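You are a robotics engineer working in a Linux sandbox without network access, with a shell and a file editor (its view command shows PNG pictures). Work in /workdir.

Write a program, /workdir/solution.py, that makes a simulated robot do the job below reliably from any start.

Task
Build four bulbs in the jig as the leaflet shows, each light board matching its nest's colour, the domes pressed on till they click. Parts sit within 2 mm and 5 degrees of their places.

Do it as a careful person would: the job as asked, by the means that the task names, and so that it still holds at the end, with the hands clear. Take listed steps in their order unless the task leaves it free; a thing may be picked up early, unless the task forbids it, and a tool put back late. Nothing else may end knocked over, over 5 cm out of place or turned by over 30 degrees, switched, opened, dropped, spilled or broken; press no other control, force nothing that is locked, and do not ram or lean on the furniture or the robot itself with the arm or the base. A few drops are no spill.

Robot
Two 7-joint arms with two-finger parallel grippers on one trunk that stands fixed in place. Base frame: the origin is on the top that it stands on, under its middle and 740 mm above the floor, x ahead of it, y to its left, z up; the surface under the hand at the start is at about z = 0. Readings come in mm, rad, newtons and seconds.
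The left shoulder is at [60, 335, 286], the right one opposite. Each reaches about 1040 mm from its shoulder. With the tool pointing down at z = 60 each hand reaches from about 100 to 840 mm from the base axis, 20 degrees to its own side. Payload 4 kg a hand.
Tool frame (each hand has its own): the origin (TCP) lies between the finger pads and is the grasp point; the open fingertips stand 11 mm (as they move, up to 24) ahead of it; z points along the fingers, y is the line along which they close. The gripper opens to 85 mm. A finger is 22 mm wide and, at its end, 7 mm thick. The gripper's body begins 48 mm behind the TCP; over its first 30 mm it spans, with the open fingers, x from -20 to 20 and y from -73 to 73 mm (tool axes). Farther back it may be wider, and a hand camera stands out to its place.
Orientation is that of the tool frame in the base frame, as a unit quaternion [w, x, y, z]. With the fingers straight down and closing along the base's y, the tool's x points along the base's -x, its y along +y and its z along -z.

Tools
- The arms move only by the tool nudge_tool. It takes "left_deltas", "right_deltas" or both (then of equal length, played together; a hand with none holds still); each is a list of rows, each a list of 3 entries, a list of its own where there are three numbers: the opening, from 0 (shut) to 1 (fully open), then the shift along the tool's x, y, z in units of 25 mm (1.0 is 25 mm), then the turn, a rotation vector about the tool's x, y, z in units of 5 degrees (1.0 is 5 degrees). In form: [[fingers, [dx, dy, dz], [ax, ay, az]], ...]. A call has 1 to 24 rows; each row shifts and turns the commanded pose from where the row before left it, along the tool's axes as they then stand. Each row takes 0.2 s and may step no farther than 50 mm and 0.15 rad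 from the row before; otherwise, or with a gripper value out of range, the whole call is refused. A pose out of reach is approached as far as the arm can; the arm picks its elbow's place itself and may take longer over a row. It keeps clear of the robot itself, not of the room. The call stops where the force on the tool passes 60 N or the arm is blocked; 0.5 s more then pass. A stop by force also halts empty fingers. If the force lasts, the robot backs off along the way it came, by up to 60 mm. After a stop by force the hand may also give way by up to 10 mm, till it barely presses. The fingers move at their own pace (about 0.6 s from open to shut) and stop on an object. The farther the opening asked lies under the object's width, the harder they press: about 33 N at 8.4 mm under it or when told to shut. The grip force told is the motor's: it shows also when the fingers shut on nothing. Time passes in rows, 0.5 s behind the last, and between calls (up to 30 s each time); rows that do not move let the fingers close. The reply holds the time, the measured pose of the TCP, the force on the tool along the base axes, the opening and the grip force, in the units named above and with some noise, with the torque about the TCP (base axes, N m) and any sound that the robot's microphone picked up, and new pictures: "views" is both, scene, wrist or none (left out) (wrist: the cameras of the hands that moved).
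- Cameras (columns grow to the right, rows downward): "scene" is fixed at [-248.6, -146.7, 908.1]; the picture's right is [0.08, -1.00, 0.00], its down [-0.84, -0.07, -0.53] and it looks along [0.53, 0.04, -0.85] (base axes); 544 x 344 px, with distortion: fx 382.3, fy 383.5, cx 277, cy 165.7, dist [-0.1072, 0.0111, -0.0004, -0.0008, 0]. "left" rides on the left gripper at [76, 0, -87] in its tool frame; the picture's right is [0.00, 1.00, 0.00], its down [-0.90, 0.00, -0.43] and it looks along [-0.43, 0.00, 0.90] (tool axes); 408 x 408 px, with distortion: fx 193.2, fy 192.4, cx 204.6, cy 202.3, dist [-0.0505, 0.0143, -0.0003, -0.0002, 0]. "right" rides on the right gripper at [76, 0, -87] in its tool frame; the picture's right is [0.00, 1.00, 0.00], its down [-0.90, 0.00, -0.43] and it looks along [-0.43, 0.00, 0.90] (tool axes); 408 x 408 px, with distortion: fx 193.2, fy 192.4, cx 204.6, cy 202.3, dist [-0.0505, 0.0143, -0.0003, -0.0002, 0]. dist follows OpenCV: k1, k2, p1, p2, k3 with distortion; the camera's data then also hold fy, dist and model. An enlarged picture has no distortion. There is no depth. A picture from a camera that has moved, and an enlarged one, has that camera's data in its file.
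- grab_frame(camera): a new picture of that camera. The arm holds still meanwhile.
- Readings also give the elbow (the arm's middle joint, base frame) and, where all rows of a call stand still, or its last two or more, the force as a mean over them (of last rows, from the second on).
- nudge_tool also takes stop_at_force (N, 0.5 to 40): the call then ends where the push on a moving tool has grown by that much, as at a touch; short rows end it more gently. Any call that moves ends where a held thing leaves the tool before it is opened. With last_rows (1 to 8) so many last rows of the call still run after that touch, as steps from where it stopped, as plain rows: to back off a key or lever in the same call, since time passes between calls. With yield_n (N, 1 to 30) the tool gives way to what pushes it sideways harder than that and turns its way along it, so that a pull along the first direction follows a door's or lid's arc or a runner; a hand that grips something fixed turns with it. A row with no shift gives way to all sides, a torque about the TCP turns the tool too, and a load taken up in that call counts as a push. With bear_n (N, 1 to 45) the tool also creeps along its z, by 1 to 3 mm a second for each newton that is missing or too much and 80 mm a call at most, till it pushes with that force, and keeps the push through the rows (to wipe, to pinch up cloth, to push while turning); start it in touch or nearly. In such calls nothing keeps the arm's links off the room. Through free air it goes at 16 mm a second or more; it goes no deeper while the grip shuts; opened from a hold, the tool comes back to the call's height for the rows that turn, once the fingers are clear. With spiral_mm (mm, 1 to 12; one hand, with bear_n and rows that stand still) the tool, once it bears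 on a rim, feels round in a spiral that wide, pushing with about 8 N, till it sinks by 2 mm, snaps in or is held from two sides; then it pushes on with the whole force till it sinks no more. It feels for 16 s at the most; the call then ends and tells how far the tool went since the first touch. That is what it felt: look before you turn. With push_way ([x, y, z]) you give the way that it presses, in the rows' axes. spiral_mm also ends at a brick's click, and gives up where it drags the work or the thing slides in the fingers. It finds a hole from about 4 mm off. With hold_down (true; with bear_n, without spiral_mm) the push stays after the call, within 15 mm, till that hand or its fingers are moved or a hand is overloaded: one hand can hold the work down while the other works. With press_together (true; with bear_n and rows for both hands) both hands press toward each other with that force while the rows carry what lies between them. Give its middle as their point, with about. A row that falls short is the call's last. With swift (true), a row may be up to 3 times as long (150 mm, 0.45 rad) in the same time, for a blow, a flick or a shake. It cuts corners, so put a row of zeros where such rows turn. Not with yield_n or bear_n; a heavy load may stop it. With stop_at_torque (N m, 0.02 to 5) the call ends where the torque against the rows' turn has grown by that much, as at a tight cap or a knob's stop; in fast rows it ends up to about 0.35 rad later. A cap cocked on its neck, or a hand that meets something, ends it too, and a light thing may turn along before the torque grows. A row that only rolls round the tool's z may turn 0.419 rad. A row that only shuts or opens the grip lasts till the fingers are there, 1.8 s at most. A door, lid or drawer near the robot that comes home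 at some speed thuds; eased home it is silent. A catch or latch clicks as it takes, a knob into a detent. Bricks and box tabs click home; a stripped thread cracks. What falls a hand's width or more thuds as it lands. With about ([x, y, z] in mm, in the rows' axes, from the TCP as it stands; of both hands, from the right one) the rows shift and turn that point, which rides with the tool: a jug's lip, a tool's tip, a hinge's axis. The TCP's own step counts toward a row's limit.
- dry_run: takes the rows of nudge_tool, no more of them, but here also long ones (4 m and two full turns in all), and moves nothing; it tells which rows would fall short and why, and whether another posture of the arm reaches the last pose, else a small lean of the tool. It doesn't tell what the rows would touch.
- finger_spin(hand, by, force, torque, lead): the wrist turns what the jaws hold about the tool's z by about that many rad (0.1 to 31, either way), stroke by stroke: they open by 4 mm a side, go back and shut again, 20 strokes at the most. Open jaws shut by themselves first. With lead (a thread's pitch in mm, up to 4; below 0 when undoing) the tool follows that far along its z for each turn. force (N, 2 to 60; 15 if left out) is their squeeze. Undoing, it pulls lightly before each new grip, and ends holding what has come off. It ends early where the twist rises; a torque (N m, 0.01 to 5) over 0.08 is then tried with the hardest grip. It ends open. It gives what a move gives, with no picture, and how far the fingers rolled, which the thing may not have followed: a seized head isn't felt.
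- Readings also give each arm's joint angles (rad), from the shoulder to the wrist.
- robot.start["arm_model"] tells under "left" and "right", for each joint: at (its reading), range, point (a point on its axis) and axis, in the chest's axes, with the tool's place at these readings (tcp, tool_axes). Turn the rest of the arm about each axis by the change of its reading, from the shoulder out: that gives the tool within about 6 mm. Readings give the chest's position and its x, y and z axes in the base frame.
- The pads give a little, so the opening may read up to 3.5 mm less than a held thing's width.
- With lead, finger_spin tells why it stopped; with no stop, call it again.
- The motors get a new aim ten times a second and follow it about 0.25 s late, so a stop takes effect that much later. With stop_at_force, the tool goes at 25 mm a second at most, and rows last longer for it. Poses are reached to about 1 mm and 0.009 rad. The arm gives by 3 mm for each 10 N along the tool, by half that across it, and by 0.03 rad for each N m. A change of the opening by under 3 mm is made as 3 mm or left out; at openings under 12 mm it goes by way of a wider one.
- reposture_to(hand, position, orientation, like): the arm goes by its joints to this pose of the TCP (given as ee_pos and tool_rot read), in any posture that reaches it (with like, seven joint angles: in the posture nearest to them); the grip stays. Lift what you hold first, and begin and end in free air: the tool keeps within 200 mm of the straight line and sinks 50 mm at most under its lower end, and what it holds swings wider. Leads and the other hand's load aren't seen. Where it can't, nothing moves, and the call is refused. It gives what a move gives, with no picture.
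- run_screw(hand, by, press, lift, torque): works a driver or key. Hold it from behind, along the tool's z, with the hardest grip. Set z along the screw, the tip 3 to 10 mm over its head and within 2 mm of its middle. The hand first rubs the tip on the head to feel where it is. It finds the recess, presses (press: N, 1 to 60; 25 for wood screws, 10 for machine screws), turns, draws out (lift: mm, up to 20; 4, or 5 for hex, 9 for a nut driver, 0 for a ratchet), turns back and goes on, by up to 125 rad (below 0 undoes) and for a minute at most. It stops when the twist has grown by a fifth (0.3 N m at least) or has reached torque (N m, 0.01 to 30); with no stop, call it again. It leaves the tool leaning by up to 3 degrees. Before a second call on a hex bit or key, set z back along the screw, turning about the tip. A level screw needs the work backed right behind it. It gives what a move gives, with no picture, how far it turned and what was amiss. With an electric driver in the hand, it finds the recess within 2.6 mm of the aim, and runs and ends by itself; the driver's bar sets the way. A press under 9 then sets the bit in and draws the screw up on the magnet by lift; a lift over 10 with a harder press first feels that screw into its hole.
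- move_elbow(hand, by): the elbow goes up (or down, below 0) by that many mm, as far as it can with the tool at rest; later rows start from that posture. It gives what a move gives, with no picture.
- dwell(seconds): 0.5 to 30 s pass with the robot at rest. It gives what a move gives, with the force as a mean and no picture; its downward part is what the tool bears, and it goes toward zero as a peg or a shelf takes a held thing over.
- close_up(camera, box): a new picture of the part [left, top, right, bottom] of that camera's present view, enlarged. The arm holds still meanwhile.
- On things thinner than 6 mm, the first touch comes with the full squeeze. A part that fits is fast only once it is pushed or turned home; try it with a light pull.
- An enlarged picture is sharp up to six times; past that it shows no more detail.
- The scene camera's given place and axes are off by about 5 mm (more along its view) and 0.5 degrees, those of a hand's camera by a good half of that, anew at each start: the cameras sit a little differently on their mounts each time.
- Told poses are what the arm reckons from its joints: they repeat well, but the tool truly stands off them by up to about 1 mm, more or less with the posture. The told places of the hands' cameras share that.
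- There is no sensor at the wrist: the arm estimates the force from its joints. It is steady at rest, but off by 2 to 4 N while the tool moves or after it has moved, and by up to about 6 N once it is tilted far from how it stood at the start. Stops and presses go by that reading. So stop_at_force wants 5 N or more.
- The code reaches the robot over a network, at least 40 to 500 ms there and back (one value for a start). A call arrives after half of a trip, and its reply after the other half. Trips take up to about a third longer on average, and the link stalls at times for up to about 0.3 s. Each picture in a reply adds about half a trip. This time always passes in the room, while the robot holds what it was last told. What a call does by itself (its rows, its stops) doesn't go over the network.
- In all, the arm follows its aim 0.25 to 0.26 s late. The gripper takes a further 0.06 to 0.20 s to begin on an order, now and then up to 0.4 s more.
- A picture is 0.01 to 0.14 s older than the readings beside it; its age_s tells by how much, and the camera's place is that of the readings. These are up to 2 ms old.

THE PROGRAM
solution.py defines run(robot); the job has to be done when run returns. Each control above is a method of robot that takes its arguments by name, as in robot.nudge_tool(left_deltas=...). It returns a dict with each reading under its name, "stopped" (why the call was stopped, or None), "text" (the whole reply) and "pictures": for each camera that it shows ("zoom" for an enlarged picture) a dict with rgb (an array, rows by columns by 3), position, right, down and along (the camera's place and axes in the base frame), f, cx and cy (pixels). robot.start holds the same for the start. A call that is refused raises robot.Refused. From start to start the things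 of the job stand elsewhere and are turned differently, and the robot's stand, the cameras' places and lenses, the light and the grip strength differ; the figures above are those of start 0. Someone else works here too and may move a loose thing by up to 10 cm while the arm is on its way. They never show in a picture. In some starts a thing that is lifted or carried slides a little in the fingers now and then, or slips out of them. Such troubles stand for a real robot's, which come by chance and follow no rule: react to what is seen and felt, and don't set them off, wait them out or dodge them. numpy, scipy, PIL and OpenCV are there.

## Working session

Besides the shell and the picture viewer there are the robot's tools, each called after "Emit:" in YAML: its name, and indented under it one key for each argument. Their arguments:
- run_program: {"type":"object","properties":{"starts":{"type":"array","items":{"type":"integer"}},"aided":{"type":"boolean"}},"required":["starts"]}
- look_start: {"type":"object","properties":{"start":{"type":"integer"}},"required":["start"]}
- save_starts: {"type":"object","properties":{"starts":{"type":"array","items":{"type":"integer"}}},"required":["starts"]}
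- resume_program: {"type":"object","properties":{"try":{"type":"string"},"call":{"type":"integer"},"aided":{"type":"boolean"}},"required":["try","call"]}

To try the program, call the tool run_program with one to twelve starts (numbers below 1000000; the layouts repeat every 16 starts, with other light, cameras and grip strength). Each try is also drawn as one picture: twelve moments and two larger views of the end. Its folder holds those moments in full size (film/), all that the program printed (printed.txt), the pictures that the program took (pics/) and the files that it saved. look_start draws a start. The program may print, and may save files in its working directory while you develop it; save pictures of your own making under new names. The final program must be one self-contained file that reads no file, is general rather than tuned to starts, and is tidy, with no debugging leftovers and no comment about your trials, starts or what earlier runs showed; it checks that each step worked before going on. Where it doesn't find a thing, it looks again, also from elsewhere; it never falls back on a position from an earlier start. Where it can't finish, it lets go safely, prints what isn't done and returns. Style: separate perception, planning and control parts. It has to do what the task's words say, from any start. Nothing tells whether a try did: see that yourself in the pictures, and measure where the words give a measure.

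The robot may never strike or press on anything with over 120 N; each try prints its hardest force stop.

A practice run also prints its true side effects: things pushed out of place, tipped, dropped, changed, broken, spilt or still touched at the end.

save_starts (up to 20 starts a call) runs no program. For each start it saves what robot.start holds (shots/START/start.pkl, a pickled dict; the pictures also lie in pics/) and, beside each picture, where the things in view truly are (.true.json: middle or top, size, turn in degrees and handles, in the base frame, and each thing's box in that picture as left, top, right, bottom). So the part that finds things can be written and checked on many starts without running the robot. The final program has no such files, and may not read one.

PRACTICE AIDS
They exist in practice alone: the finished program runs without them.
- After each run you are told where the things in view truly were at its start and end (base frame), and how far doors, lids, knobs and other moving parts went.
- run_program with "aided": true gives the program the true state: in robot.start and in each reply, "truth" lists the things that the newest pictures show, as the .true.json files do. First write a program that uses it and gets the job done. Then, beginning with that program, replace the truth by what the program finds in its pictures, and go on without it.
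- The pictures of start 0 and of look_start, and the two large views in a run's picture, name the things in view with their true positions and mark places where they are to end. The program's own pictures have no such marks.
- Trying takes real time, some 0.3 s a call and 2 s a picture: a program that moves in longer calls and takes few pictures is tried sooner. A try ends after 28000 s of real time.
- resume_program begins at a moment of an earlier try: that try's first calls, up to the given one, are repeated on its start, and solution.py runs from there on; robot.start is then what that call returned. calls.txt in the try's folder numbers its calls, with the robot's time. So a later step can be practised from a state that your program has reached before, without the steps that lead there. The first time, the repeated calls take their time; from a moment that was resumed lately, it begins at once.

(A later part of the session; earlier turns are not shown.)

```bash
cd /workdir && cat src/i_job.py
```

```text
# ======================================================================================
# The job: getting about, and finding things
# ======================================================================================

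SURVEY_SPOTS, SURVEY_HEIGHT = ((450, -250), (630, -380), (240, -110), (170, 130)), 330.0
FINGER_FREE_BOXES = ((0, 0, 228, 228), (180, 0, 408, 228))


class Mover:
    """Takes the arms from place to place, one at a time, with the other one out of the way."""

    def __init__(self, planner):
        self.planner = planner

    def travel(self, arm, joints, floor, pose=None):
        path = self.planner.path(arm, joints, floor)
        for via in path[:-1]:
            arm.swing(via)
        arm.swing(path[-1], pose)

    def park(self, arm, floor=CLUTTER_HEIGHT):
        if arm.kinematics.apart(arm.joints, arm.rest) > 80:
            self.travel(arm, np.append(arm.rest[:6], arm.joints[6]), floor)

    def go(self, arm, station, floor=CLUTTER_HEIGHT):
        """Swings the arm to a station's upper pose."""
        self.park(self.planner.other(arm), floor)
        try:
            self.travel(arm, station.joints, floor, station.hover)
        except Setback:
            self.planner.bar(arm, station)
            raise

    def lift(self, arm, height, slant=0.0):
        """Raises the hand, plumb at first, by as much of this height as its joints allow."""
        shifts = np.linspace(1, 0, 5)[:, None] * (height * UP + slant)
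        pos, rot = arm.kinematics.forward(np.tile(arm.joints, (5, 1)))[:2]
        reached = arm.kinematics.follow(np.tile(arm.joints, (5, 1)), pos, pos + shifts, rot)[1]
        shift = shifts[reached.argmax()]
        arm.glide(arm.aim.shifted(min(shift[2], PLUMB_RISE) * UP), arm.aim.shifted(shift), step=15)

    def rise(self, arm, slant=0.0):
        """Lifts the hand till fingers and load are clear of the things on the table."""
        spheres = np.vstack([finger_spheres(arm.opening)] + ([part_spheres(arm.load)] if arm.load else []))
        height = self.planner.hover_height(arm.pose.pos) - arm.pose.apply(spheres[:, :3])[:, 2].min()
        if height > 3:
            self.lift(arm, height, slant)


class Scout:
    """Finds the things on the bench with the hands' cameras."""

    def __init__(self, planner, mover):
        self.planner, self.mover, self.bench, self.arms = planner, mover, planner.bench, planner.arms
        self.sides = itertools.cycle(np.radians([135, 0, 225, 90, 315, 180, 45, 270]))

    def prepare(self):
        """Learns where everything is, and how the cameras sit."""
        right, left = self.arms
        views = self.survey(right)
        for arm in self.arms:
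            arm.rest = self.planner.parking(arm)
        close_views, poses = self.calibrate(right)
        for view in views:
            view.camera = view.told @ right.correction
        find_bench(views, self.bench)
        along = poses[-1].pos - poses[0].pos
        self.bench.jig = standing(*(poses[0].pos + along / 2)[:2], 0, bearing(along))
        self.bench.nests = [Nest(pose, self.read_label(k, views + close_views)) for k, pose in enumerate(poses)]
        take_stock(self.bench, views)
        note("stock", [n.colour for n in self.bench.nests], *[f"\n   {p.kind} {p.colour or ''} {p.middle} {np.degrees(p.tilt):.0f} {p.score:.2f}" for p in self.bench.parts])
        views, _ = self.calibrate(left)
        left.tint = table_tint(views + [View(left.lens)])

    def survey(self, arm):
        """Looks down on the table from high up, if need be from more sides, till jig and leaflet are found."""
        pictures, floor = [], SURVEY_HEIGHT - 60
        for each in self.arms:
            self.mover.lift(each, 60)
        for yaw in np.radians([135, 90, -45]):
            for spot in SURVEY_SPOTS:
                tool = Pose(np.array([*spot, SURVEY_HEIGHT]), tool_axes(yaw))
                stations = self.planner.stations(arm, self.planner.room(arm, FULL_OPENING, floor=floor), [tool])
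                with suppress(Setback):
                    self.mover.go(arm, nearest(arm, [s for s in stations if abs(s.joints[2]) < 0.1] or stations), floor)
                    pictures += [arm.picture(box) for box in FINGER_FREE_BOXES]
            if pictures:
                arm.tint = table_tint(pictures)
                find_bench([sort_colours(view, arm.tint) for view in pictures], self.bench)
            if self.bench.jig and self.bench.leaflet:
                return pictures
        raise Setback("the jig and the leaflet can't be found")

    def calibrate(self, arm):
        """Looks at the nests from several sides, to learn their places and how the camera sits."""
        middle, along, views, sides = self.bench.jig.apply(30 * UP), self.bench.jig.rot[:, 0], [], []
        for distance in (250, 215, 235, 200, 260, 220, 240):
            stations = [station for station in self.planner.viewpoints(arm, middle, distance)
                        if all(angle_between(station.tool.rot[:, 1], side) > 1.2 for side in sides[-2:])]
            with suppress(Setback):
                self.mover.go(arm, nearest(arm, stations))
                sides.append(arm.pose.rot[:, 1])
                views.append(arm.look_at(middle, 130))
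            if len(views) >= 3:
                correction, poses, miss = calibrate(views, nest_row(*middle[:2], bearing(along)))
                note("calib", arm.side, correction and (correction.pos, np.degrees(Rotation.from_matrix(correction.rot).as_rotvec())), miss, poses[0].pos, poses[3].pos)
                if miss < 0.6:
                    arm.correction = correction
                    return views, poses
        raise Setback(f"the {arm.side} camera can't make out the nests")

    def read_label(self, k, views):
        """The colour of nest k's label; where the views don't tell, it is looked at from nearer by."""
        for _ in range(4):
            if colour := label_colour(views, self.bench.jig, k):
                return colour
            with suppress(Setback):
                views = [self.view_of(self.bench.jig.apply(label_points(k).mean(0)), 220, self.arms[:1])]
        raise Setback(f"the colour of nest {k + 1} can't be read")

    def view_of(self, point, distance, arms=None, half=None):
        """A new picture of a point, taken from another side each time as far as may be."""
        def viewpoints(arm):
            return [replace(station, cost=station.cost + 0.3 * station.tool.rot[:, 0] @ side)
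                    for station in self.planner.viewpoints(arm, point, distance)]

        side = heading(next(self.sides))
        arm, station = best_of(arms or self.arms, viewpoints)
        arm.set_opening(FULL_OPENING)
        self.mover.go(arm, station)
        return arm.look_at(point, half or distance / 2)

    def look_round(self, point):
        """Takes stock of what lies round a point."""
        with suppress(Setback):
            take_stock(self.bench, [self.view_of(point * [1, 1, 0], 330)])
            note("look round", point, [f"{p.kind} {p.middle} {np.degrees(p.tilt):.0f} {p.score:.2f}" for p in self.bench.parts if flat_distance(p.middle, point) < 200])

    def lookouts(self, near):
        """Spots that cover the table twice over, the nearest ones to a point first."""
        spots = [near]
        for shift in (0, 110):
            points = grid(np.arange(-220, 1000, 220) + shift, np.arange(-770, 450, 220) + shift, [0])
            points = points[(self.bench.from_edge(points) > 0) & (self.bench.to_tall(points + 10 * UP) > 0)]
            spots += sorted(points, key=lambda point: flat_distance(point, near))
        return spots


# ======================================================================================
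# The job: handling one part
# ======================================================================================

FIT_TOLERANCE, MISSING_DEPTH = 1.8, 4.5
HARDEST_PUSH, PRESSES_PER_PART = 32.0, 3


class Handler:
    """Takes parts, puts them in their places and checks that they are there."""

    def __init__(self, planner, mover):
        self.planner, self.mover, self.bench, self.arms = planner, mover, planner.bench, planner.arms

    def take(self, carry):
        """Looks at the part from above, and grasps it where it truly is."""
        arm, planned = carry.arm, carry.part
        arm.set_opening(carry.opening)
        self.mover.go(arm, carry.pick)
        take_stock(self.bench, [arm.look_at(planned.middle, 75)])
        self.bench.parts = [part for part in self.bench.parts if part is not planned]
        part = sighting_of(planned, self.bench.parts)
        if not part:
            self.planner.bar(arm, carry.pick)
            raise Lost(planned, f"the {planned.kind} isn't where it was")
        tool = moved_with(carry.pick.tool, planned, part)
        note("  seen", part.middle - planned.middle, f"score {part.score:.2f}")
        stations = self.planner.picks(arm, part, [tool], carry.opening)
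        if differ(tool, carry.pick.tool, 15, 0.3) or not stations or stations[0].cost > carry.pick.cost + 2:
            raise Setback(f"the {part.kind} needs another grip")
        self.bench.parts.remove(part)
        self.pick_up(replace(carry, part=part, pick=replace(stations[0], joints=carry.pick.joints)))

    def pick_up(self, carry):
        """Comes down on the part from above its station, grasps it and lifts it."""
        arm, part, tool = carry.arm, carry.part, carry.pick.tool
        try:
            if arm.feel_to(carry.pick.hover, tool.shifted(PLUMB_RISE * UP), tool):
                raise Lost(part, f"the fingers met something on the way to the {part.kind}")
            arm.grasp(part)
            note("  grasped", f"width {arm.width:.1f} force {arm.reading('grip_force'):.0f}", "lag", arm.pose.pos - arm.aim.pos)
        except Setback:
            self.planner.bar(arm, carry.pick)
            arm.set_opening(max(carry.opening, arm.width + 4))
            raise
        finally:
            self.mover.rise(arm, carry.pick.slant)

    def dislodge(self, known):
        """Snatches a part that has no proper grip where it lies; returns the arm that holds it."""
        self.bench.parts.remove(known)
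        arm, station = best_of(self.arms, lambda each: self.planner.rough_picks(each, known))
        arm.set_opening(span(known.kind))
        self.mover.go(arm, station)
        note("  snatch", known.kind, known.middle, arm.side, station.tool.pos, f"cost {station.cost:.1f}")
        if arm.feel_to(station.tool.shifted(PLUMB_RISE * UP), station.tool):
            arm.glide(arm.aim.shifted((3 + fingertip_reach(0) - fingertip_reach(arm.opening)) * UP))
        arm.snatch(known)
        note("  snatched", f"width {arm.width:.1f}", arm.pose.pos - station.tool.pos)
        self.mover.rise(arm, station.slant)
        if not arm.load:
            self.planner.bar(arm, station)
            raise Lost(known, f"the fingers missed the {known.kind}")
        return arm

    def sight_seat(self, arm, nest):
        """Sees the load and its seat in one picture; returns the seat, and the tool pose that lets the load go."""
        seat, held = SEATS[arm.load.kind], arm.held
        view = arm.look_at(held.middle - 8 * UP, 50)
        held.pose = fit_held(view, held, arm.pose)
        arm.load.pose = arm.pose.inverse() @ held.pose
        place = fit_seat(view, nest, hand_cover(view, arm.pose, arm.width, held)).shifted(seat.base * UP)
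        upright = turn_onto(held.pose.axis, UP) @ arm.pose.rot
        tool = Pose(place.pos - upright @ arm.load.pose.pos, upright)
        return place, tool.shifted(drop_needed(arm.load, tool, nest.pose.pos[2] + seat.clear) * UP)

    def insert(self, arm, nest):
        """Lowers the load into its seat, and lets it go."""
        kind, seat = arm.load.kind, SEATS[arm.load.kind]
        self.mover.go(arm, nearest(arm, self.planner.seatings(arm, arm.load, nest)))
        rim = nest.pose.pos[2] + seat.rim
        for _ in range(3):
            if arm.feel_to(arm.aim.shifted((rim + 14 - arm.held.pose.pos[2]) * UP)):
                raise Setback(f"the {kind} met something over its nest")
            place, tool = self.sight_seat(arm, nest)
            ready = tool.shifted(max(3, rim + 5 - (tool @ arm.load.pose).pos[2]) * UP)
            arm.feel_to(arm.aim_for(ready))
            arm.feel_to(arm.aim_for(ready.shifted(-2.5 * UP)), arm.aim_for(tool.shifted(-0.7 * UP)), step=2.5)
            note("  down", "end", arm.pose.pos - tool.pos, "F", arm.reading("force"))
            if arm.pose.pos[2] - tool.pos[2] < seat.slack:
                nest.put(replace(arm.release(), pose=place))
                self.mover.rise(arm)
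                if kind in PLAIN_SUPPORT and shows_seated(arm.look_at(nest.unchecked.middle, 48), nest.unchecked) and not DEV.get("press"):
                    nest.unchecked = None
                return
        raise Setback(f"the {kind} doesn't go into its seat")

    def press_home(self, nest):
        """Presses the nest's last part home, which also tells whether it is there and sits straight."""
        part = nest.unchecked
        while nest.unchecked and nest.presses < PRESSES_PER_PART:
            if nest.presses and part.kind != "driver":
                self.centre(part)
            arm, station = best_of(self.arms, lambda each: self.planner.presses(each, nest, part))
            proud, clicked = self.press(arm, station, part.kind)
            if proud < -MISSING_DEPTH:
                nest.strike_off()
                raise Lost(part, f"the {part.kind} isn't in its seat")
            if clicked or proud < FIT_TOLERANCE and (part.kind != "dome" or nest.presses):
                nest.unchecked = None
            nest.presses += 1
            if nest.unchecked and nest.presses == PRESSES_PER_PART:
                self.take_back(nest)

    def take_back(self, nest):
        """Lifts a part that won't go home out of its seat, and puts it down for a new try."""
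        for carry in self.planner.carries(nest.unchecked, [None]):
            carry.arm.set_opening(carry.opening)
            self.mover.go(carry.arm, carry.pick)
            self.pick_up(carry)
            nest.strike_off()
            self.set_aside(carry.arm, [nest])

    def press(self, arm, station, kind):
        """Presses with the fingertips; returns how far the part then stands proud, and whether it clicked."""
        def proud():
            return arm.pose.pos[2] - station.tool.pos[2]

        arm.set_opening(SEATS[kind].spread)
        self.mover.go(arm, station)
        if not arm.feel_to(station.tool.shifted(8 * UP)):
            arm.feel_to(station.tool.shifted(-7 * UP), step=2.5)
        resting, clicked = arm.reading("force")[2], False
        first = proud()
        for _ in range(12):
            push = arm.reading("force")[2] - resting
            if clicked or push > HARDEST_PUSH or proud() < (-MISSING_DEPTH if kind == "dome" else FIT_TOLERANCE):
                break
            clicked = bool(arm.glide(arm.aim.shifted(-2 * UP)).get("heard"))
        height = proud()
        note("  press", kind, f"first {first:.1f} last {height:.1f} clicked {clicked} push {arm.reading('force')[2] - resting:.0f}")
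        self.mover.rise(arm)
        return height, clicked and height < 3

    def centre(self, part):
        """Pinches a part in its seat from two sides in turn, so that a crooked one slips into place."""
        width, closing = HOLDS[part.kind].width, UP
        for _ in range(2):
            tools = [tool for tool in grips(part, NEST_FLOOR)[0] if abs(tool.rot[:, 1] @ closing) < 0.55]
            arm, station = best_of(self.arms, lambda arm: self.planner.picks(arm, part, tools, width + 16))
            arm.set_opening(width + 16)
            self.mover.go(arm, station)
            if not arm.feel_to(station.tool.shifted(PLUMB_RISE * UP), station.tool.shifted(UP)):
                arm.set_opening(width - 4)
                arm.set_opening(width + RELEASE_GAP)
            self.mover.rise(arm)
            closing = station.tool.rot[:, 1]

    def turn_over(self, giver):
        """Hands a part that was taken upside down to the other arm, which takes it from its top; returns that arm."""
        taker = self.planner.other(giver)
        give, take = self.planner.meeting(giver)
        note("  meet", give.tool.pos, give.tool.axis, f"cost {give.cost:.1f} {take.cost:.1f}")
        self.mover.go(giver, give)
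        taker.set_opening(HOLDS[giver.load.kind].width + 16)
        self.mover.travel(taker, take.joints, CLUTTER_HEIGHT, take.hover)
        try:
            giver.glide(give.tool, step=10)
            taker.feel_to(taker.aim_for(giver.pose @ give.tool.inverse() @ take.tool))
            taker.grasp(giver.held)
            note("  taken over", f"width {taker.width:.1f} {giver.width:.1f}", taker.reading("force"))
            giver.release()
        finally:
            if not taker.load:
                taker.set_opening(FULL_OPENING)
            taker.glide(take.hover, step=10)
            giver.glide(give.hover, step=10)
        return taker

    def set_aside(self, arm, nests):
        """Puts the load down on a free spot of the table."""
        station = self.planner.best_aside(arm, nests)
        note("  aside", station.tool.pos, f"lean {np.degrees(angle_between(station.tool.axis, -UP)):.0f} rest {np.degrees(arm.load.carried_by(station.tool).tilt):.0f} cost {station.cost:.1f}")
        self.mover.go(arm, station)
        self.put_down(arm, station.tool)

    def put_down(self, arm, tool):
        """Lowers the load to this tool pose, or till it touches something, and lets it go."""
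        if not arm.feel_to(tool.shifted(8 * UP)):
            arm.feel_to(arm.aim_for(tool.shifted(-0.5 * UP)), step=2.5)
        self.bench.parts.insert(0, settled(arm.release()))
        self.mover.rise(arm)


# ======================================================================================
# The job: the leaflet's steps
# ======================================================================================

STEPS = ("housing", "driver", "sink", "board", "dome")
TRIES_PER_STEP, TRIES_PER_SPOT, COSTLIEST_CARRY = 24, 3, 7.0


class Job:
    def __init__(self, robot):
        readings = dict(robot.start)
        self.arms = [Arm(robot, side, readings) for side in ("right", "left")]
        self.bench = Bench([arm.kinematics.points[0, :2] for arm in self.arms])
        self.planner = Planner(self.bench, self.arms)
        self.mover = Mover(self.planner)
        self.scout = Scout(self.planner, self.mover)
        self.handler = Handler(self.planner, self.mover)
        self.lookouts, self.tried = [], []

    def open_nests(self, kind):
        return [nest for nest in self.bench.nests if len(nest.holds) == STEPS.index(kind) and not nest.unchecked]

    def candidates(self, kind):
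        """The surest parts for this step, one for each open nest at most, with the nests that they may go to."""
        nests, found = self.open_nests(kind), []
        for colour in sorted({nest.colour for nest in nests}) if kind == "board" else [None]:
            wanted = [nest for nest in nests if colour in (None, nest.colour)]
            parts = [part for part in self.bench.parts if (part.kind, part.colour) == (kind, colour)]
            found += [(part, wanted) for part in parts[:len(wanted)]]
        return found

    def next_carry(self, kind):
        """A carry to a nest, the part with the least choice first; else one that makes a part easier to take."""
        candidates = self.candidates(kind)
        options = list(filter(None, (self.planner.carries(part, nests) for part, nests in candidates)))
        if easy := [carries for carries in options if carries[0].cost < COSTLIEST_CARRY]:
            return max(easy, key=lambda carries: carries[-1].cost - carries[0].cost - 3 * len(carries))[0]
        direct = min((carries[0] for carries in options), key=lambda carry: carry.cost, default=None)
        for part, _ in candidates:
            for aside in self.planner.carries(part, [None]):
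                return direct if direct and direct.cost < aside.cost + 4 else aside
        neighbours = [other for part, _ in candidates for other in self.bench.parts
                      if other is not part and flat_distance(other.middle, part.middle) < 80]
        return direct or next((carry for other in neighbours for carry in self.planner.carries(other, [None])), None)

    def supply(self, kind):
        """Takes one more part of this kind to its nest or on the way there; roughly, if it keeps eluding the grip."""
        carry = self.next_carry(kind)
        if not carry or sum(flat_distance(carry.part.middle, spot) < 25 for spot in self.tried) >= TRIES_PER_SPOT:
            self.planner.barred.clear()
            self.tried.clear()
            arm = self.handler.dislodge(carry.part if carry else self.candidates(kind)[0][0])
            self.handler.set_aside(arm, self.open_nests(kind))
            self.scout.look_round(self.bench.parts[0].middle)
            return
        note(kind, carry.part.middle, f"tilt {np.degrees(carry.part.tilt):.0f}", carry.arm.side, carry.nest and self.bench.nests.index(carry.nest), f"cost {carry.cost:.1f} lean {np.degrees(angle_between(carry.pick.tool.axis, -UP)):.0f} slant {np.linalg.norm(carry.pick.slant):.0f}")
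        self.tried.append(carry.part.middle)
        self.handler.take(carry)
        if not carry.part.lying:
            self.tried.pop()
        if carry.nest:
            self.handler.insert(carry.arm, carry.nest)
        elif carry.part.upside_down:
            self.handler.set_aside(self.handler.turn_over(carry.arm), self.open_nests(kind))
        else:
            self.handler.set_aside(carry.arm, self.open_nests(kind))

    def step(self, kind):
        """Gives every nest that is ready for it a part of this kind."""
        self.planner.barred.clear()
        self.lookouts, self.tried = self.scout.lookouts(self.bench.jig.pos), []
        for _ in range(TRIES_PER_STEP):
            try:
                for nest in self.bench.nests:
                    if nest.unchecked and nest.unchecked.kind == kind:
                        self.handler.press_home(nest)
                while self.lookouts and len(self.candidates(kind)) < len(self.open_nests(kind)):
                    self.bench.tumbled.add(kind)
                    self.scout.look_round(self.lookouts.pop(0))
                if not self.candidates(kind):
                    return
                self.supply(kind)
            except Setback as setback:
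                note("SETBACK", setback)
                self.recover(setback)

    def recover(self, setback):
        """Frees the hands, looks for what was lost, and checks the bulbs if the setback came over them."""
        over_bulbs = any(flat_distance(arm.pose.pos, nest.pose.pos) < 40
                         for arm in self.arms for nest in self.bench.nests)
        self.free_hands()
        if isinstance(setback, Lost):
            self.bench.tumbled.add(setback.part.kind)
            self.lookouts = self.scout.lookouts(setback.part.middle)
            self.scout.look_round(self.lookouts.pop(0))
        if over_bulbs:
            self.inspect()
        if isinstance(setback, Dropped):
            self.suspect_nest(setback.part)

    def inspect(self):
        """Looks whether each bulb stands upright in its nest, and rights one that leans."""
        for nest in [nest for nest in self.bench.nests if nest.holds and not nest.unchecked]:
            kind = "dome" if "dome" in nest.holds else "housing"
            part = Part(kind, nest.pose.shifted((SEATS[kind].top - SHAPES[kind].height) * UP))
            for tries_left in range(3, -1, -1):
                with suppress(Setback):
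                    nest.leans = not shows_upright(self.scout.view_of(part.bulk, 170, half=50), part)
                    if not nest.leans or not tries_left:
                        break
                    self.handler.centre(part)

    def suspect_nest(self, part):
        """A part that slipped out over a nest may have fallen into it, so that has to be checked."""
        for nest in self.open_nests(part.kind):
            if flat_distance(nest.pose.pos, part.middle) < 30 and part.colour in (None, nest.colour):
                nest.put(replace(part, pose=nest.pose.shifted(SEATS[part.kind].base * UP)))

    def free_hands(self):
        """Lifts the hands clear, and puts down what they hold: on a free spot, or failing that where they are."""
        for arm, tries_left in itertools.product(self.arms, range(3, -1, -1)):
            with suppress(Setback):
                self.mover.rise(arm)
                arm.regrip()
                if arm.load and tries_left:
                    self.handler.set_aside(arm, self.open_nests(arm.load.kind))
                elif arm.load:
                    self.handler.put_down(arm, arm.pose.shifted(-part_spheres(arm.held)[:, 2].min() * UP))

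    def finish(self):
        """Takes the hands away, and tells what isn't done."""
        self.free_hands()
        for arm in self.arms if self.bench.nests else []:
            with suppress(Setback):
                self.mover.park(arm)
        note("end", [len(nest.holds) for nest in self.bench.nests])
        print(f"Not done: {'; '.join(self.undone())}." if self.undone() else "Four bulbs are built.")

    def undone(self):
        found = [] if self.bench.nests else ["no bulb is begun"]
        for k, nest in enumerate(self.bench.nests, 1):
            if nest.unchecked:
                found.append(f"the {nest.unchecked.kind} of bulb {k} isn't home")
            if nest.leans:
                found.append(f"bulb {k} isn't seen to stand upright")
            if len(nest.holds) < len(STEPS):
                found.append(f"bulb {k} lacks its {', '.join(STEPS[len(nest.holds):])}")
        return found


def run(robot):
    job = Job(robot)
    DEV["job"] = job
    try:
        job.scout.prepare()
        for kind in STEPS:
            job.step(kind)
        job.inspect()
    except Exception as fault:
        print(f"The job is broken off: {fault}.")
        note("SETBACK CRASH", __import__("traceback").format_exc())
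    job.finish()
```

```bash
cd /workdir && cat src/d_parts.py src/e_close.py
```

```text
# ======================================================================================
# Perception: loose parts
# ======================================================================================

PAINTS = {"housing": ("light", 0.65), "dome": ("plain", 0.7), "sink": ("grey", 0.95), "driver": ("warm", 0.3),
          "hollow": ("grey", 0.95), "orange": ("orange", 0.7), "blue": ("blue", 0.4)}
CIRCLE, LIGHTS_RADIUS = np.array([heading(a) for a in np.linspace(0, 2 * np.pi, 31, endpoint=False)]), 12.7
FAINT, LIKELY, SURE, SEARCH_SCALE = 0.17, 0.27, 0.55, 1.3


def silhouette(view, part):
    return cv2.convexHull(view.project(part.pose.apply(RIMS[part.kind])).astype(np.float32))[:, 0]


def probes(view, part):
    """Pixels inside a part's silhouette, pixels round it, and the share of it that is in the picture."""
    hull = silhouette(view, part)
    lengths = np.concatenate([[0], np.cumsum(np.linalg.norm(hull - np.roll(hull, -1, 0), axis=1))])
    ring = np.stack([np.interp(np.linspace(0, lengths[-1], 32, endpoint=False), lengths[:-1], column,
                               period=lengths[-1]) for column in hull.T], 1)
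    shown, centre = view.inside(ring), ring.mean(0)
    spokes = ring[shown] - centre
    inner = np.vstack([centre + share * spokes for share in (0.4, 0.65, 0.85)])
    return inner, centre + spokes + unit(spokes) * (4 + 2.5 * view.scale_at(part.middle)), shown.mean()


def circle_on(view, part, radius, height):
    """The pixels of a circle round a part's axis."""
    return view.project(part.pose.apply(radius * CIRCLE + height * UP))


def hollowness(view, part, radius, height):
    """How much darker a part is in the middle than on this circle."""
    rim, middle = (np.median(view.lookup(view.brightness, circle_on(view, part, r, height))) for r in (radius, 11))
    return rim - middle


def facing(view, part):
    """How squarely a part turns its top (1) or its base (-1) to the camera."""
    return part.pose.axis @ unit(view.camera.pos - part.middle)


def paint_of(view, part):
    """The mask that shows a part, and how much of the part it should cover; a hollow may lie in shade."""
    if part.kind == "dome" and part.upside_down or part.kind == "housing" and part.lying and facing(view, part) > 0.5:
        return PAINTS["hollow"]
    return PAINTS[part.colour or part.kind]


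def face_match(view, part):
    """How well a part's ends look as they should: hollow or full, with lights or plain, jutting out or not."""
    if part.kind == "board" and abs(facing(view, part)) > 0.3:
        tensor = view.lookup(view.tensor, circle_on(view, part, LIGHTS_RADIUS, 0.7))
        dotted = np.clip((view.strength(np.sqrt(tensor[:, 0] + tensor[:, 2])).mean() - 0.35) / 0.2, 0, 1)
        return max(0.3, dotted if facing(view, part) > 0 else 1 - dotted)
    if part.kind == "driver" and part.lying:
        base, top = (view.lookup(view.masks["bare"], circle_on(view, part, 4, height)).mean() for height in (-5, 35))
        return np.clip(0.8 + base - top, 0.3, 1)
    if part.kind == "housing" and part.upright:
        return np.clip(0.3 + 3 * hollowness(view, part, 21.5, 57), 0.2, 1)
    if part.kind == "dome" and part.upright:
        return np.clip(1.2 - 3 * hollowness(view, part, 21.5, 24.5), 0.2, 1)
    if part.kind == "dome":
        return np.clip(0.3 + 3 * hollowness(view, part, 25, 0), 0.2, 1)
    return 1.0


def likeness(view, part):
    """How much the view shows this part where it is said to be: by edges, colour and surroundings."""
    inner, outer, shown = probes(view, part)
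    outline = outline_in(view, SHAPES[part.kind], part.pose, view.cover, max(2.0, 2 / view.scale_at(part.middle)))
    if shown < 0.6 or len(outline.points) < 8:
        return 0.0
    mask, enough = paint_of(view, part)
    paint = min(1.0, view.lookup(view.masks[mask], inner).mean() / enough)
    solid = 1 - view.lookup(view.masks["table" if part.kind == "housing" else "bare"], inner).mean()
    apart = min(1.0, view.lookup(view.masks["ground"], outer).mean() / 0.85)
    edges = edge_scores(view, outline, np.zeros((1, 2)))[0]
    return float(edges * paint * face_match(view, part) * solid * apart * shown * (1 if part.upright else 0.85))


def shows_gone(view, part):
    """Whether the view shows the bare table or tray where the part should be."""
    if view.camera.local(part.middle)[2] < 50:
        return False
    inner, _, shown = probes(view, part)
    return shown > 0.5 and view.lookup(view.masks["bare"] * view.masks["open"], inner).mean() > 0.65


def mark_backdrop(view, bench):
    """Adds masks of where the view shows the known things, and of what a part may be seen against."""
    size = view.rgb.shape[1::-1]
    across, down = ((np.arange(n // 4) + 0.5) * 4 - 0.5 for n in size)
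    pixels = grid(across, down)
    levels = [z for z in (5, 20, 40, 60, 85, 110, 140, 170, 205, 240, 290, 350) if z < view.camera.pos[2] - 20]
    points = np.stack([view.on_level(pixels, z) for z in levels])
    tall = (bench.to_tall(points) < 3).any(0) | (np.linalg.norm(points[0] - view.camera.pos, axis=1) > 750)
    if view.cover:
        tall |= view.cover(points[0])
    jig = (bench.to_jig(points[:2]) < 3).any(0)
    for part in bench.built:
        jig |= (part.distance(points[:6]) < 4).any(0)
    tray = (bench.to_tray(points[:2]) < 3).any(0)
    tall, jig, tray = (cv2.resize(m.reshape(len(down), -1).astype(np.float32), size) for m in (tall, jig, tray))
    masks = view.masks
    masks["open"] = (1 - tall) * (1 - jig)
    lit = binary_fill_holes(view.brightness > 0.2)
    masks["bare"] = np.maximum(masks["table"], masks["open"] * tray * masks["grey"] * ~lit)
    masks["ground"] = np.maximum.reduce([masks["table"], 0.7 * tall, 0.9 * jig, tray * (1 - masks["light"] / 2)])


def blob_middles(view, mask, least):
    """Pixels in the middle of the mask's patches that are at least so many mm in radius."""
    depth = cv2.distanceTransform(np.pad(mask > 0.5, 1).astype(np.uint8), cv2.DIST_L2, 5)[1:-1, 1:-1]
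    peaks = np.argwhere((depth >= cv2.dilate(depth, np.ones((9, 9)))) & (depth > 1.5))
    middles = []
    for pixel in peaks[np.argsort(-depth[tuple(peaks.T)])][:, ::-1]:
        scale = view.scale_at(view.on_level(pixel, 20))
        if depth[tuple(pixel[::-1])] > least * scale and all(np.linalg.norm(pixel - m) > 16 * scale for m in middles):
            middles.append(pixel)
    return middles[:25]


def guesses(view, bench):
    """Pixels that may show a part, each with the kinds and colours that it may be."""
    masks = view.masks
    warm = cv2.dilate(masks["warm"], np.ones((3, 3)))
    blue = cv2.morphologyEx(masks["blue"], cv2.MORPH_CLOSE, np.ones((7, 7)))
    for mask, least, sorts in (
            (masks["grey"] * (1 - masks["bare"]), 7, [("housing", None), ("dome", None), ("sink", None)]),
            (warm, 2, [("driver", None), ("board", "orange")]), (blue, 2, [("board", "blue")])):
        for pixel in blob_middles(view, mask * masks["open"], least):
            yield pixel, sorts
    for part in bench.parts:
        if view.inside(pixel := view.project(part.bulk)):
            yield pixel, [(part.kind, part.colour)]


def fit_resting(view, part, reach=0.0):
    return fit_shape(view, SHAPES[part.kind], part.pose, (X, Y), [UP] if part.lying else [], reach, view.cover)


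def part_at(view, bench, pixel, kind, colour, tilt):
    """The part of this sort, resting at this tilt, that fits best round a pixel."""
    def trial(yaw):
        part = Part(kind, resting_pose(kind, tilt, yaw), colour)
        part.pose.pos[2] += bench.floor_at(view.on_level(pixel, part.bulk[2]))
        pose = part.pose.shifted(view.on_level(pixel, part.bulk[2]) - part.bulk)
        part.pose, _ = slide_to_edges(view, SHAPES[kind], pose, np.array([X, Y]), 16.0, view.cover)
        part.score = likeness(view, part)
        return part

    yaws = np.arange(28) * np.pi / 14 if np.sin(tilt) > 0.1 else [0.0]
    best = sorted(map(trial, yaws), key=lambda part: -part.score)[:3]
    for part in best:
        if part.score > LIKELY / 2:
            part.pose = fit_resting(view, part).pose
            part.score = likeness(view, part)
    return max(best, key=lambda part: part.score)


def best_part_at(view, bench, pixel, sorts):
    """The part that fits best round a pixel; where an upright one is sure, no other is tried."""
    tries = [(kind, colour, np.radians(tilt)) for kind, colour in sorts if bench.lacks(kind)
             for tilt in (RESTING_TILTS if kind in bench.tumbled else SUPPLIED_TILTS)[kind]]
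    found = [part_at(view, bench, pixel, *each) for each in tries if not each[2]]
    if all(part.score < SURE for part in found):
        found += [part_at(view, bench, pixel, *each) for each in tries if each[2]]
    return max(found, key=lambda part: part.score, default=None)


def overlap(view, part, other):
    """The share of the smaller of two parts' silhouettes that the larger one covers."""
    a, b = silhouette(view, part), silhouette(view, other)
    return cv2.intersectConvexConvex(a, b)[0] / min(cv2.contourArea(a), cv2.contourArea(b))


def overview(view, bench):
    """The view at the scale at which parts are looked for, with all its masks."""
    scale = view.scale_at(view.on_level(np.array(view.rgb.shape[1::-1]) / 2, 20))
    rough = view if scale < 1.2 * SEARCH_SCALE else sort_colours(view.reduced(SEARCH_SCALE / scale), view.tint)
    mark_backdrop(rough, bench)
    return rough


def placed_by(view, part, bench):
    """The part's pose as the view gives it at its full scale, which also tells a sink's two faces apart."""
    if part.kind != "sink" or part.lying or part.kind not in bench.tumbled:
        return fit_resting(view, part, reach=3.0).pose
    upright, over = (fit_resting(view, settled(part, tilt, bench.floor_at(part.middle)), 3.0) for tilt in (0, np.pi))
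    return over.pose if over.support > upright.support + 0.05 else upright.pose


def parts_in(view, rough, bench):
    """The loose parts that one view shows: found in its overview, and placed by the view itself."""
    found = [best_part_at(rough, bench, pixel, sorts) for pixel, sorts in guesses(rough, bench)]
    parts = []
    for part in sorted(filter(None, found), key=lambda part: -part.score):
        least = FAINT if part.kind in bench.tumbled else LIKELY
        if part.score > least and all(overlap(view, part, other) < 0.5 for other in parts + bench.built):
            parts.append(part)
    return [replace(part, pose=placed_by(view, part, bench)) for part in parts]


def clash(part, other):
    """Whether two sightings can't both be true."""
    return min(part.distance(other.middle), other.distance(part.middle)) < 6


def sighting_of(known, parts, within=20):
    """The first of these sightings that is of the same sort as a known part, and near it."""
    return next((part for part in parts if (part.kind, part.colour) == (known.kind, known.colour)
                 and flat_distance(part.middle, known.middle) < within), None)


def take_stock(bench, views):
    """Brings the list of loose parts up to date with new views; a faint sighting counts once it is repeated."""
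    overviews = [overview(view, bench) for view in views]
    extend_table(bench, overviews)
    seen = [part for view, rough in zip(views, overviews) for part in parts_in(view, rough, bench)
            if bench.from_edge([part.middle]) > 0]
    glimpses = [part for part in seen if part.score < LIKELY and not sighting_of(part, bench.glimpses + bench.parts, 8)]
    bench.glimpses += glimpses
    parts = []
    for part in sorted(seen, key=lambda part: -part.score) + bench.parts:
        refuted = any(clash(part, other) for other in parts) or any(shows_gone(view, part) for view in overviews)
        if not refuted and part not in glimpses:
            parts.append(part)
    bench.parts = sorted(parts, key=lambda part: -part.score)


# ======================================================================================
# Perception: close looks with a hand's camera
# ======================================================================================

# The share of its edges that shows a part to be seated; a driver lies too deep for that, and a dome has to click.
PLAIN_SUPPORT = {"housing": 0.5, "sink": 0.6, "board": 0.52}


def hand_cover(view, tool, opening, held=None):
    """A test of which points the fingers, and a held part, hide from the hand's camera."""
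    half, tip = opening / 2, fingertip_reach(opening)

    def hidden(points):
        ray = (points - view.camera.pos)[:, None]
        shares = np.arange(50, 190, 2)[:, None] / np.linalg.norm(ray, axis=2, keepdims=True)
        sight = view.camera.pos + ray * np.minimum(shares, 1)
        x, y, z = np.moveaxis(tool.local(sight), -1, 0)
        beside = np.abs(y) - half
        covered = (np.abs(x) < FINGER_HALF_WIDTH + 1) & (z < tip + 1) & (beside > -0.7) & (beside < 9 + (tip - z) / 4)
        covered |= (np.abs(x) < 21) & (z < np.maximum(tip - 42 + 10 * np.minimum(beside, 0), -52))
        if held:
            for aside in (-1.2, 1.2):
                covered |= SHAPES[held.kind].contains(held.pose.local(sight + aside * tool.rot[:, 0]))
                covered |= SHAPES[held.kind].contains(held.pose.local(sight + aside * tool.rot[:, 1]))
        return covered.any(1)

    return hidden


def nest_row(x, y, angle):
    return [standing(*(np.array([x, y, 0]) + (k - 1.5) * NEST_PITCH * heading(angle))[:2], NEST_FLOOR)
            for k in range(4)]


def calibrate(views, nests):
    """Finds how the camera sits on its mount, and where the nests are, from views from several sides.

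    Returns the camera's correction, the nests' poses and the typical miss in mm.
    """
    along = nests[-1].pos - nests[0].pos
    guess = np.array([0, 0, 0, 0, 0, 0, *(nests[0].pos + along / 2)[:2], bearing(along)])

    def correction(values):
        return Pose(values[:3], turn(values[3:6]))

    def misses(values):
        row, parts = nest_row(*values[6:]), []
        for view in views:
            view.camera = view.told @ correction(values)
        for view, k, local, found in sightings:
            miss = ((view.project(row[k].apply(local)) - found.pixels) * found.normals).sum(1)
            parts.append(miss / view.scale_at(row[k].pos))
        return np.concatenate(parts)

    def cost(values):
        return np.concatenate([misses(values) / 2.0, values[:3] / 2.5, values[3:6] / 0.005])

    for reach in (7.0, 2.0):
        sightings = []
        for view, (k, nest) in itertools.product(views, enumerate(nest_row(*guess[6:]))):
            view.camera = view.told @ correction(guess)
            if view.inside(view.project(nest.apply(SHAPES["nest"].height * UP)), margin=15):
                fit = fit_shape(view, SHAPES["nest"], nest, (X, Y), reach=reach, hidden=view.cover)
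                if fit.support > 0.35:
                    sightings.append((view, k, fit.pose.local(fit.found.points), fit.found))
        if len({id(view) for view, *_ in sightings}) < 2 or len(sightings) < 4:
            return None, nests, np.inf
        guess = least_squares(cost, guess, loss="soft_l1", f_scale=0.5, x_scale="jac").x
    return correction(guess), nest_row(*guess[6:]), float(np.sqrt(np.mean(misses(guess) ** 2)))


def moved_with(pose, before, after):
    """A pose that keeps its place on a part, when that is found to lie a little differently."""
    rot = turn_onto(before.pose.axis, after.pose.axis)
    return Pose(after.middle + rot @ (pose.pos - before.middle), rot @ pose.rot)


def fit_held(view, part, tool):
    """The pose of a part between the fingers: as it was taken, slid along them, or else shifted and turned in them."""
    shape, closing = SHAPES[part.kind], tool.rot[:, 1]
    sight = unit(part.middle - view.camera.pos)
    across = np.array([unit(np.cross(closing, sight)), closing])
    turns = np.array([closing, unit(np.cross(closing, part.pose.axis))])[:1 + (part.kind == "housing")]
    turned = []
    for depth, *angles in itertools.product((-6, -3, 0, 3, 6), *[(-0.2, -0.1, 0, 0.1, 0.2)] * len(turns)):
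        rot = turn(angles @ turns)
        pose = Pose(part.middle + rot @ (part.pose.pos - part.middle) + depth * sight, rot @ part.pose.rot)
        turned.append(slide_to_edges(view, shape, pose, across, 7.0, view.cover))
    turned.sort(key=lambda start: -start[1])
    fits = [fit_shape(view, shape, part.pose.shifted(slide * tool.axis), (X, Y), reach=2.5, hidden=view.cover)
            for slide in range(-8, 8)]
    starts = [max(fits, key=lambda fit: fit.support).pose] + [pose for pose, _ in turned[:6]]
    fits += [fit_shape(view, shape, pose, tool.rot.T, turns, hidden=view.cover) for pose in starts]

    def belief(fit):
        slide = np.abs((Part(part.kind, fit.pose).middle - part.middle) @ tool.rot)
        return fit.support - slide @ [0.035, 0.01, 0.009] - angle_between(fit.pose.axis, part.pose.axis)

    best = max(fits, key=belief)
    note("  held", "FREE", f"{tool.rot.T @ (Part(part.kind, best.pose).middle - part.middle)} tilt {np.degrees(tool.rot.T @ np.cross(part.pose.axis, best.pose.axis))} sup {best.support:.2f} level {fits[8].support:.2f}")
    return best.pose if best.support > 0.3 else part.pose


def fit_seat(view, nest, hidden):
    """The pose of the nest's housing, or of the empty nest."""
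    kind = "housing" if nest.holds else "nest"
    pose = nest.holds[kind].pose if nest.holds else nest.pose
    fit = fit_shape(view, SHAPES[kind], pose, (X, Y), reach=3, hidden=hidden)
    note("  seat", fit.pose.pos - pose.pos, f"sup {fit.support:.2f} n {len(fit.found.points) if fit.found else 0}")
    return fit.pose if fit.support > 0.35 else pose


def shows_upright(view, part):
    """Whether the view shows a bulb's outermost part where it is when the bulb doesn't lean in its nest."""
    fit = fit_shape(view, SHAPES[part.kind], part.pose, (X, Y), reach=12, hidden=view.cover)
    note("  upright", part.kind, fit.pose.pos - part.pose.pos, f"sup {fit.support:.2f}")
    return fit.support > 0.3 and flat_distance(fit.pose.pos, part.pose.pos) < 3


def shows_seated(view, part):
    """Whether the view plainly shows a part in its place; if so, that is brought up to date."""
    fit = fit_shape(view, SHAPES[part.kind], part.pose, (X, Y), reach=3, hidden=view.cover)
    seated = fit.support > PLAIN_SUPPORT[part.kind] and flat_distance(fit.pose.pos, part.pose.pos) < 1.6
    note("  placed", seated, fit.pose.pos - part.pose.pos, f"sup {fit.support:.2f}")
    if seated:
        part.pose = fit.pose
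    return seated
```

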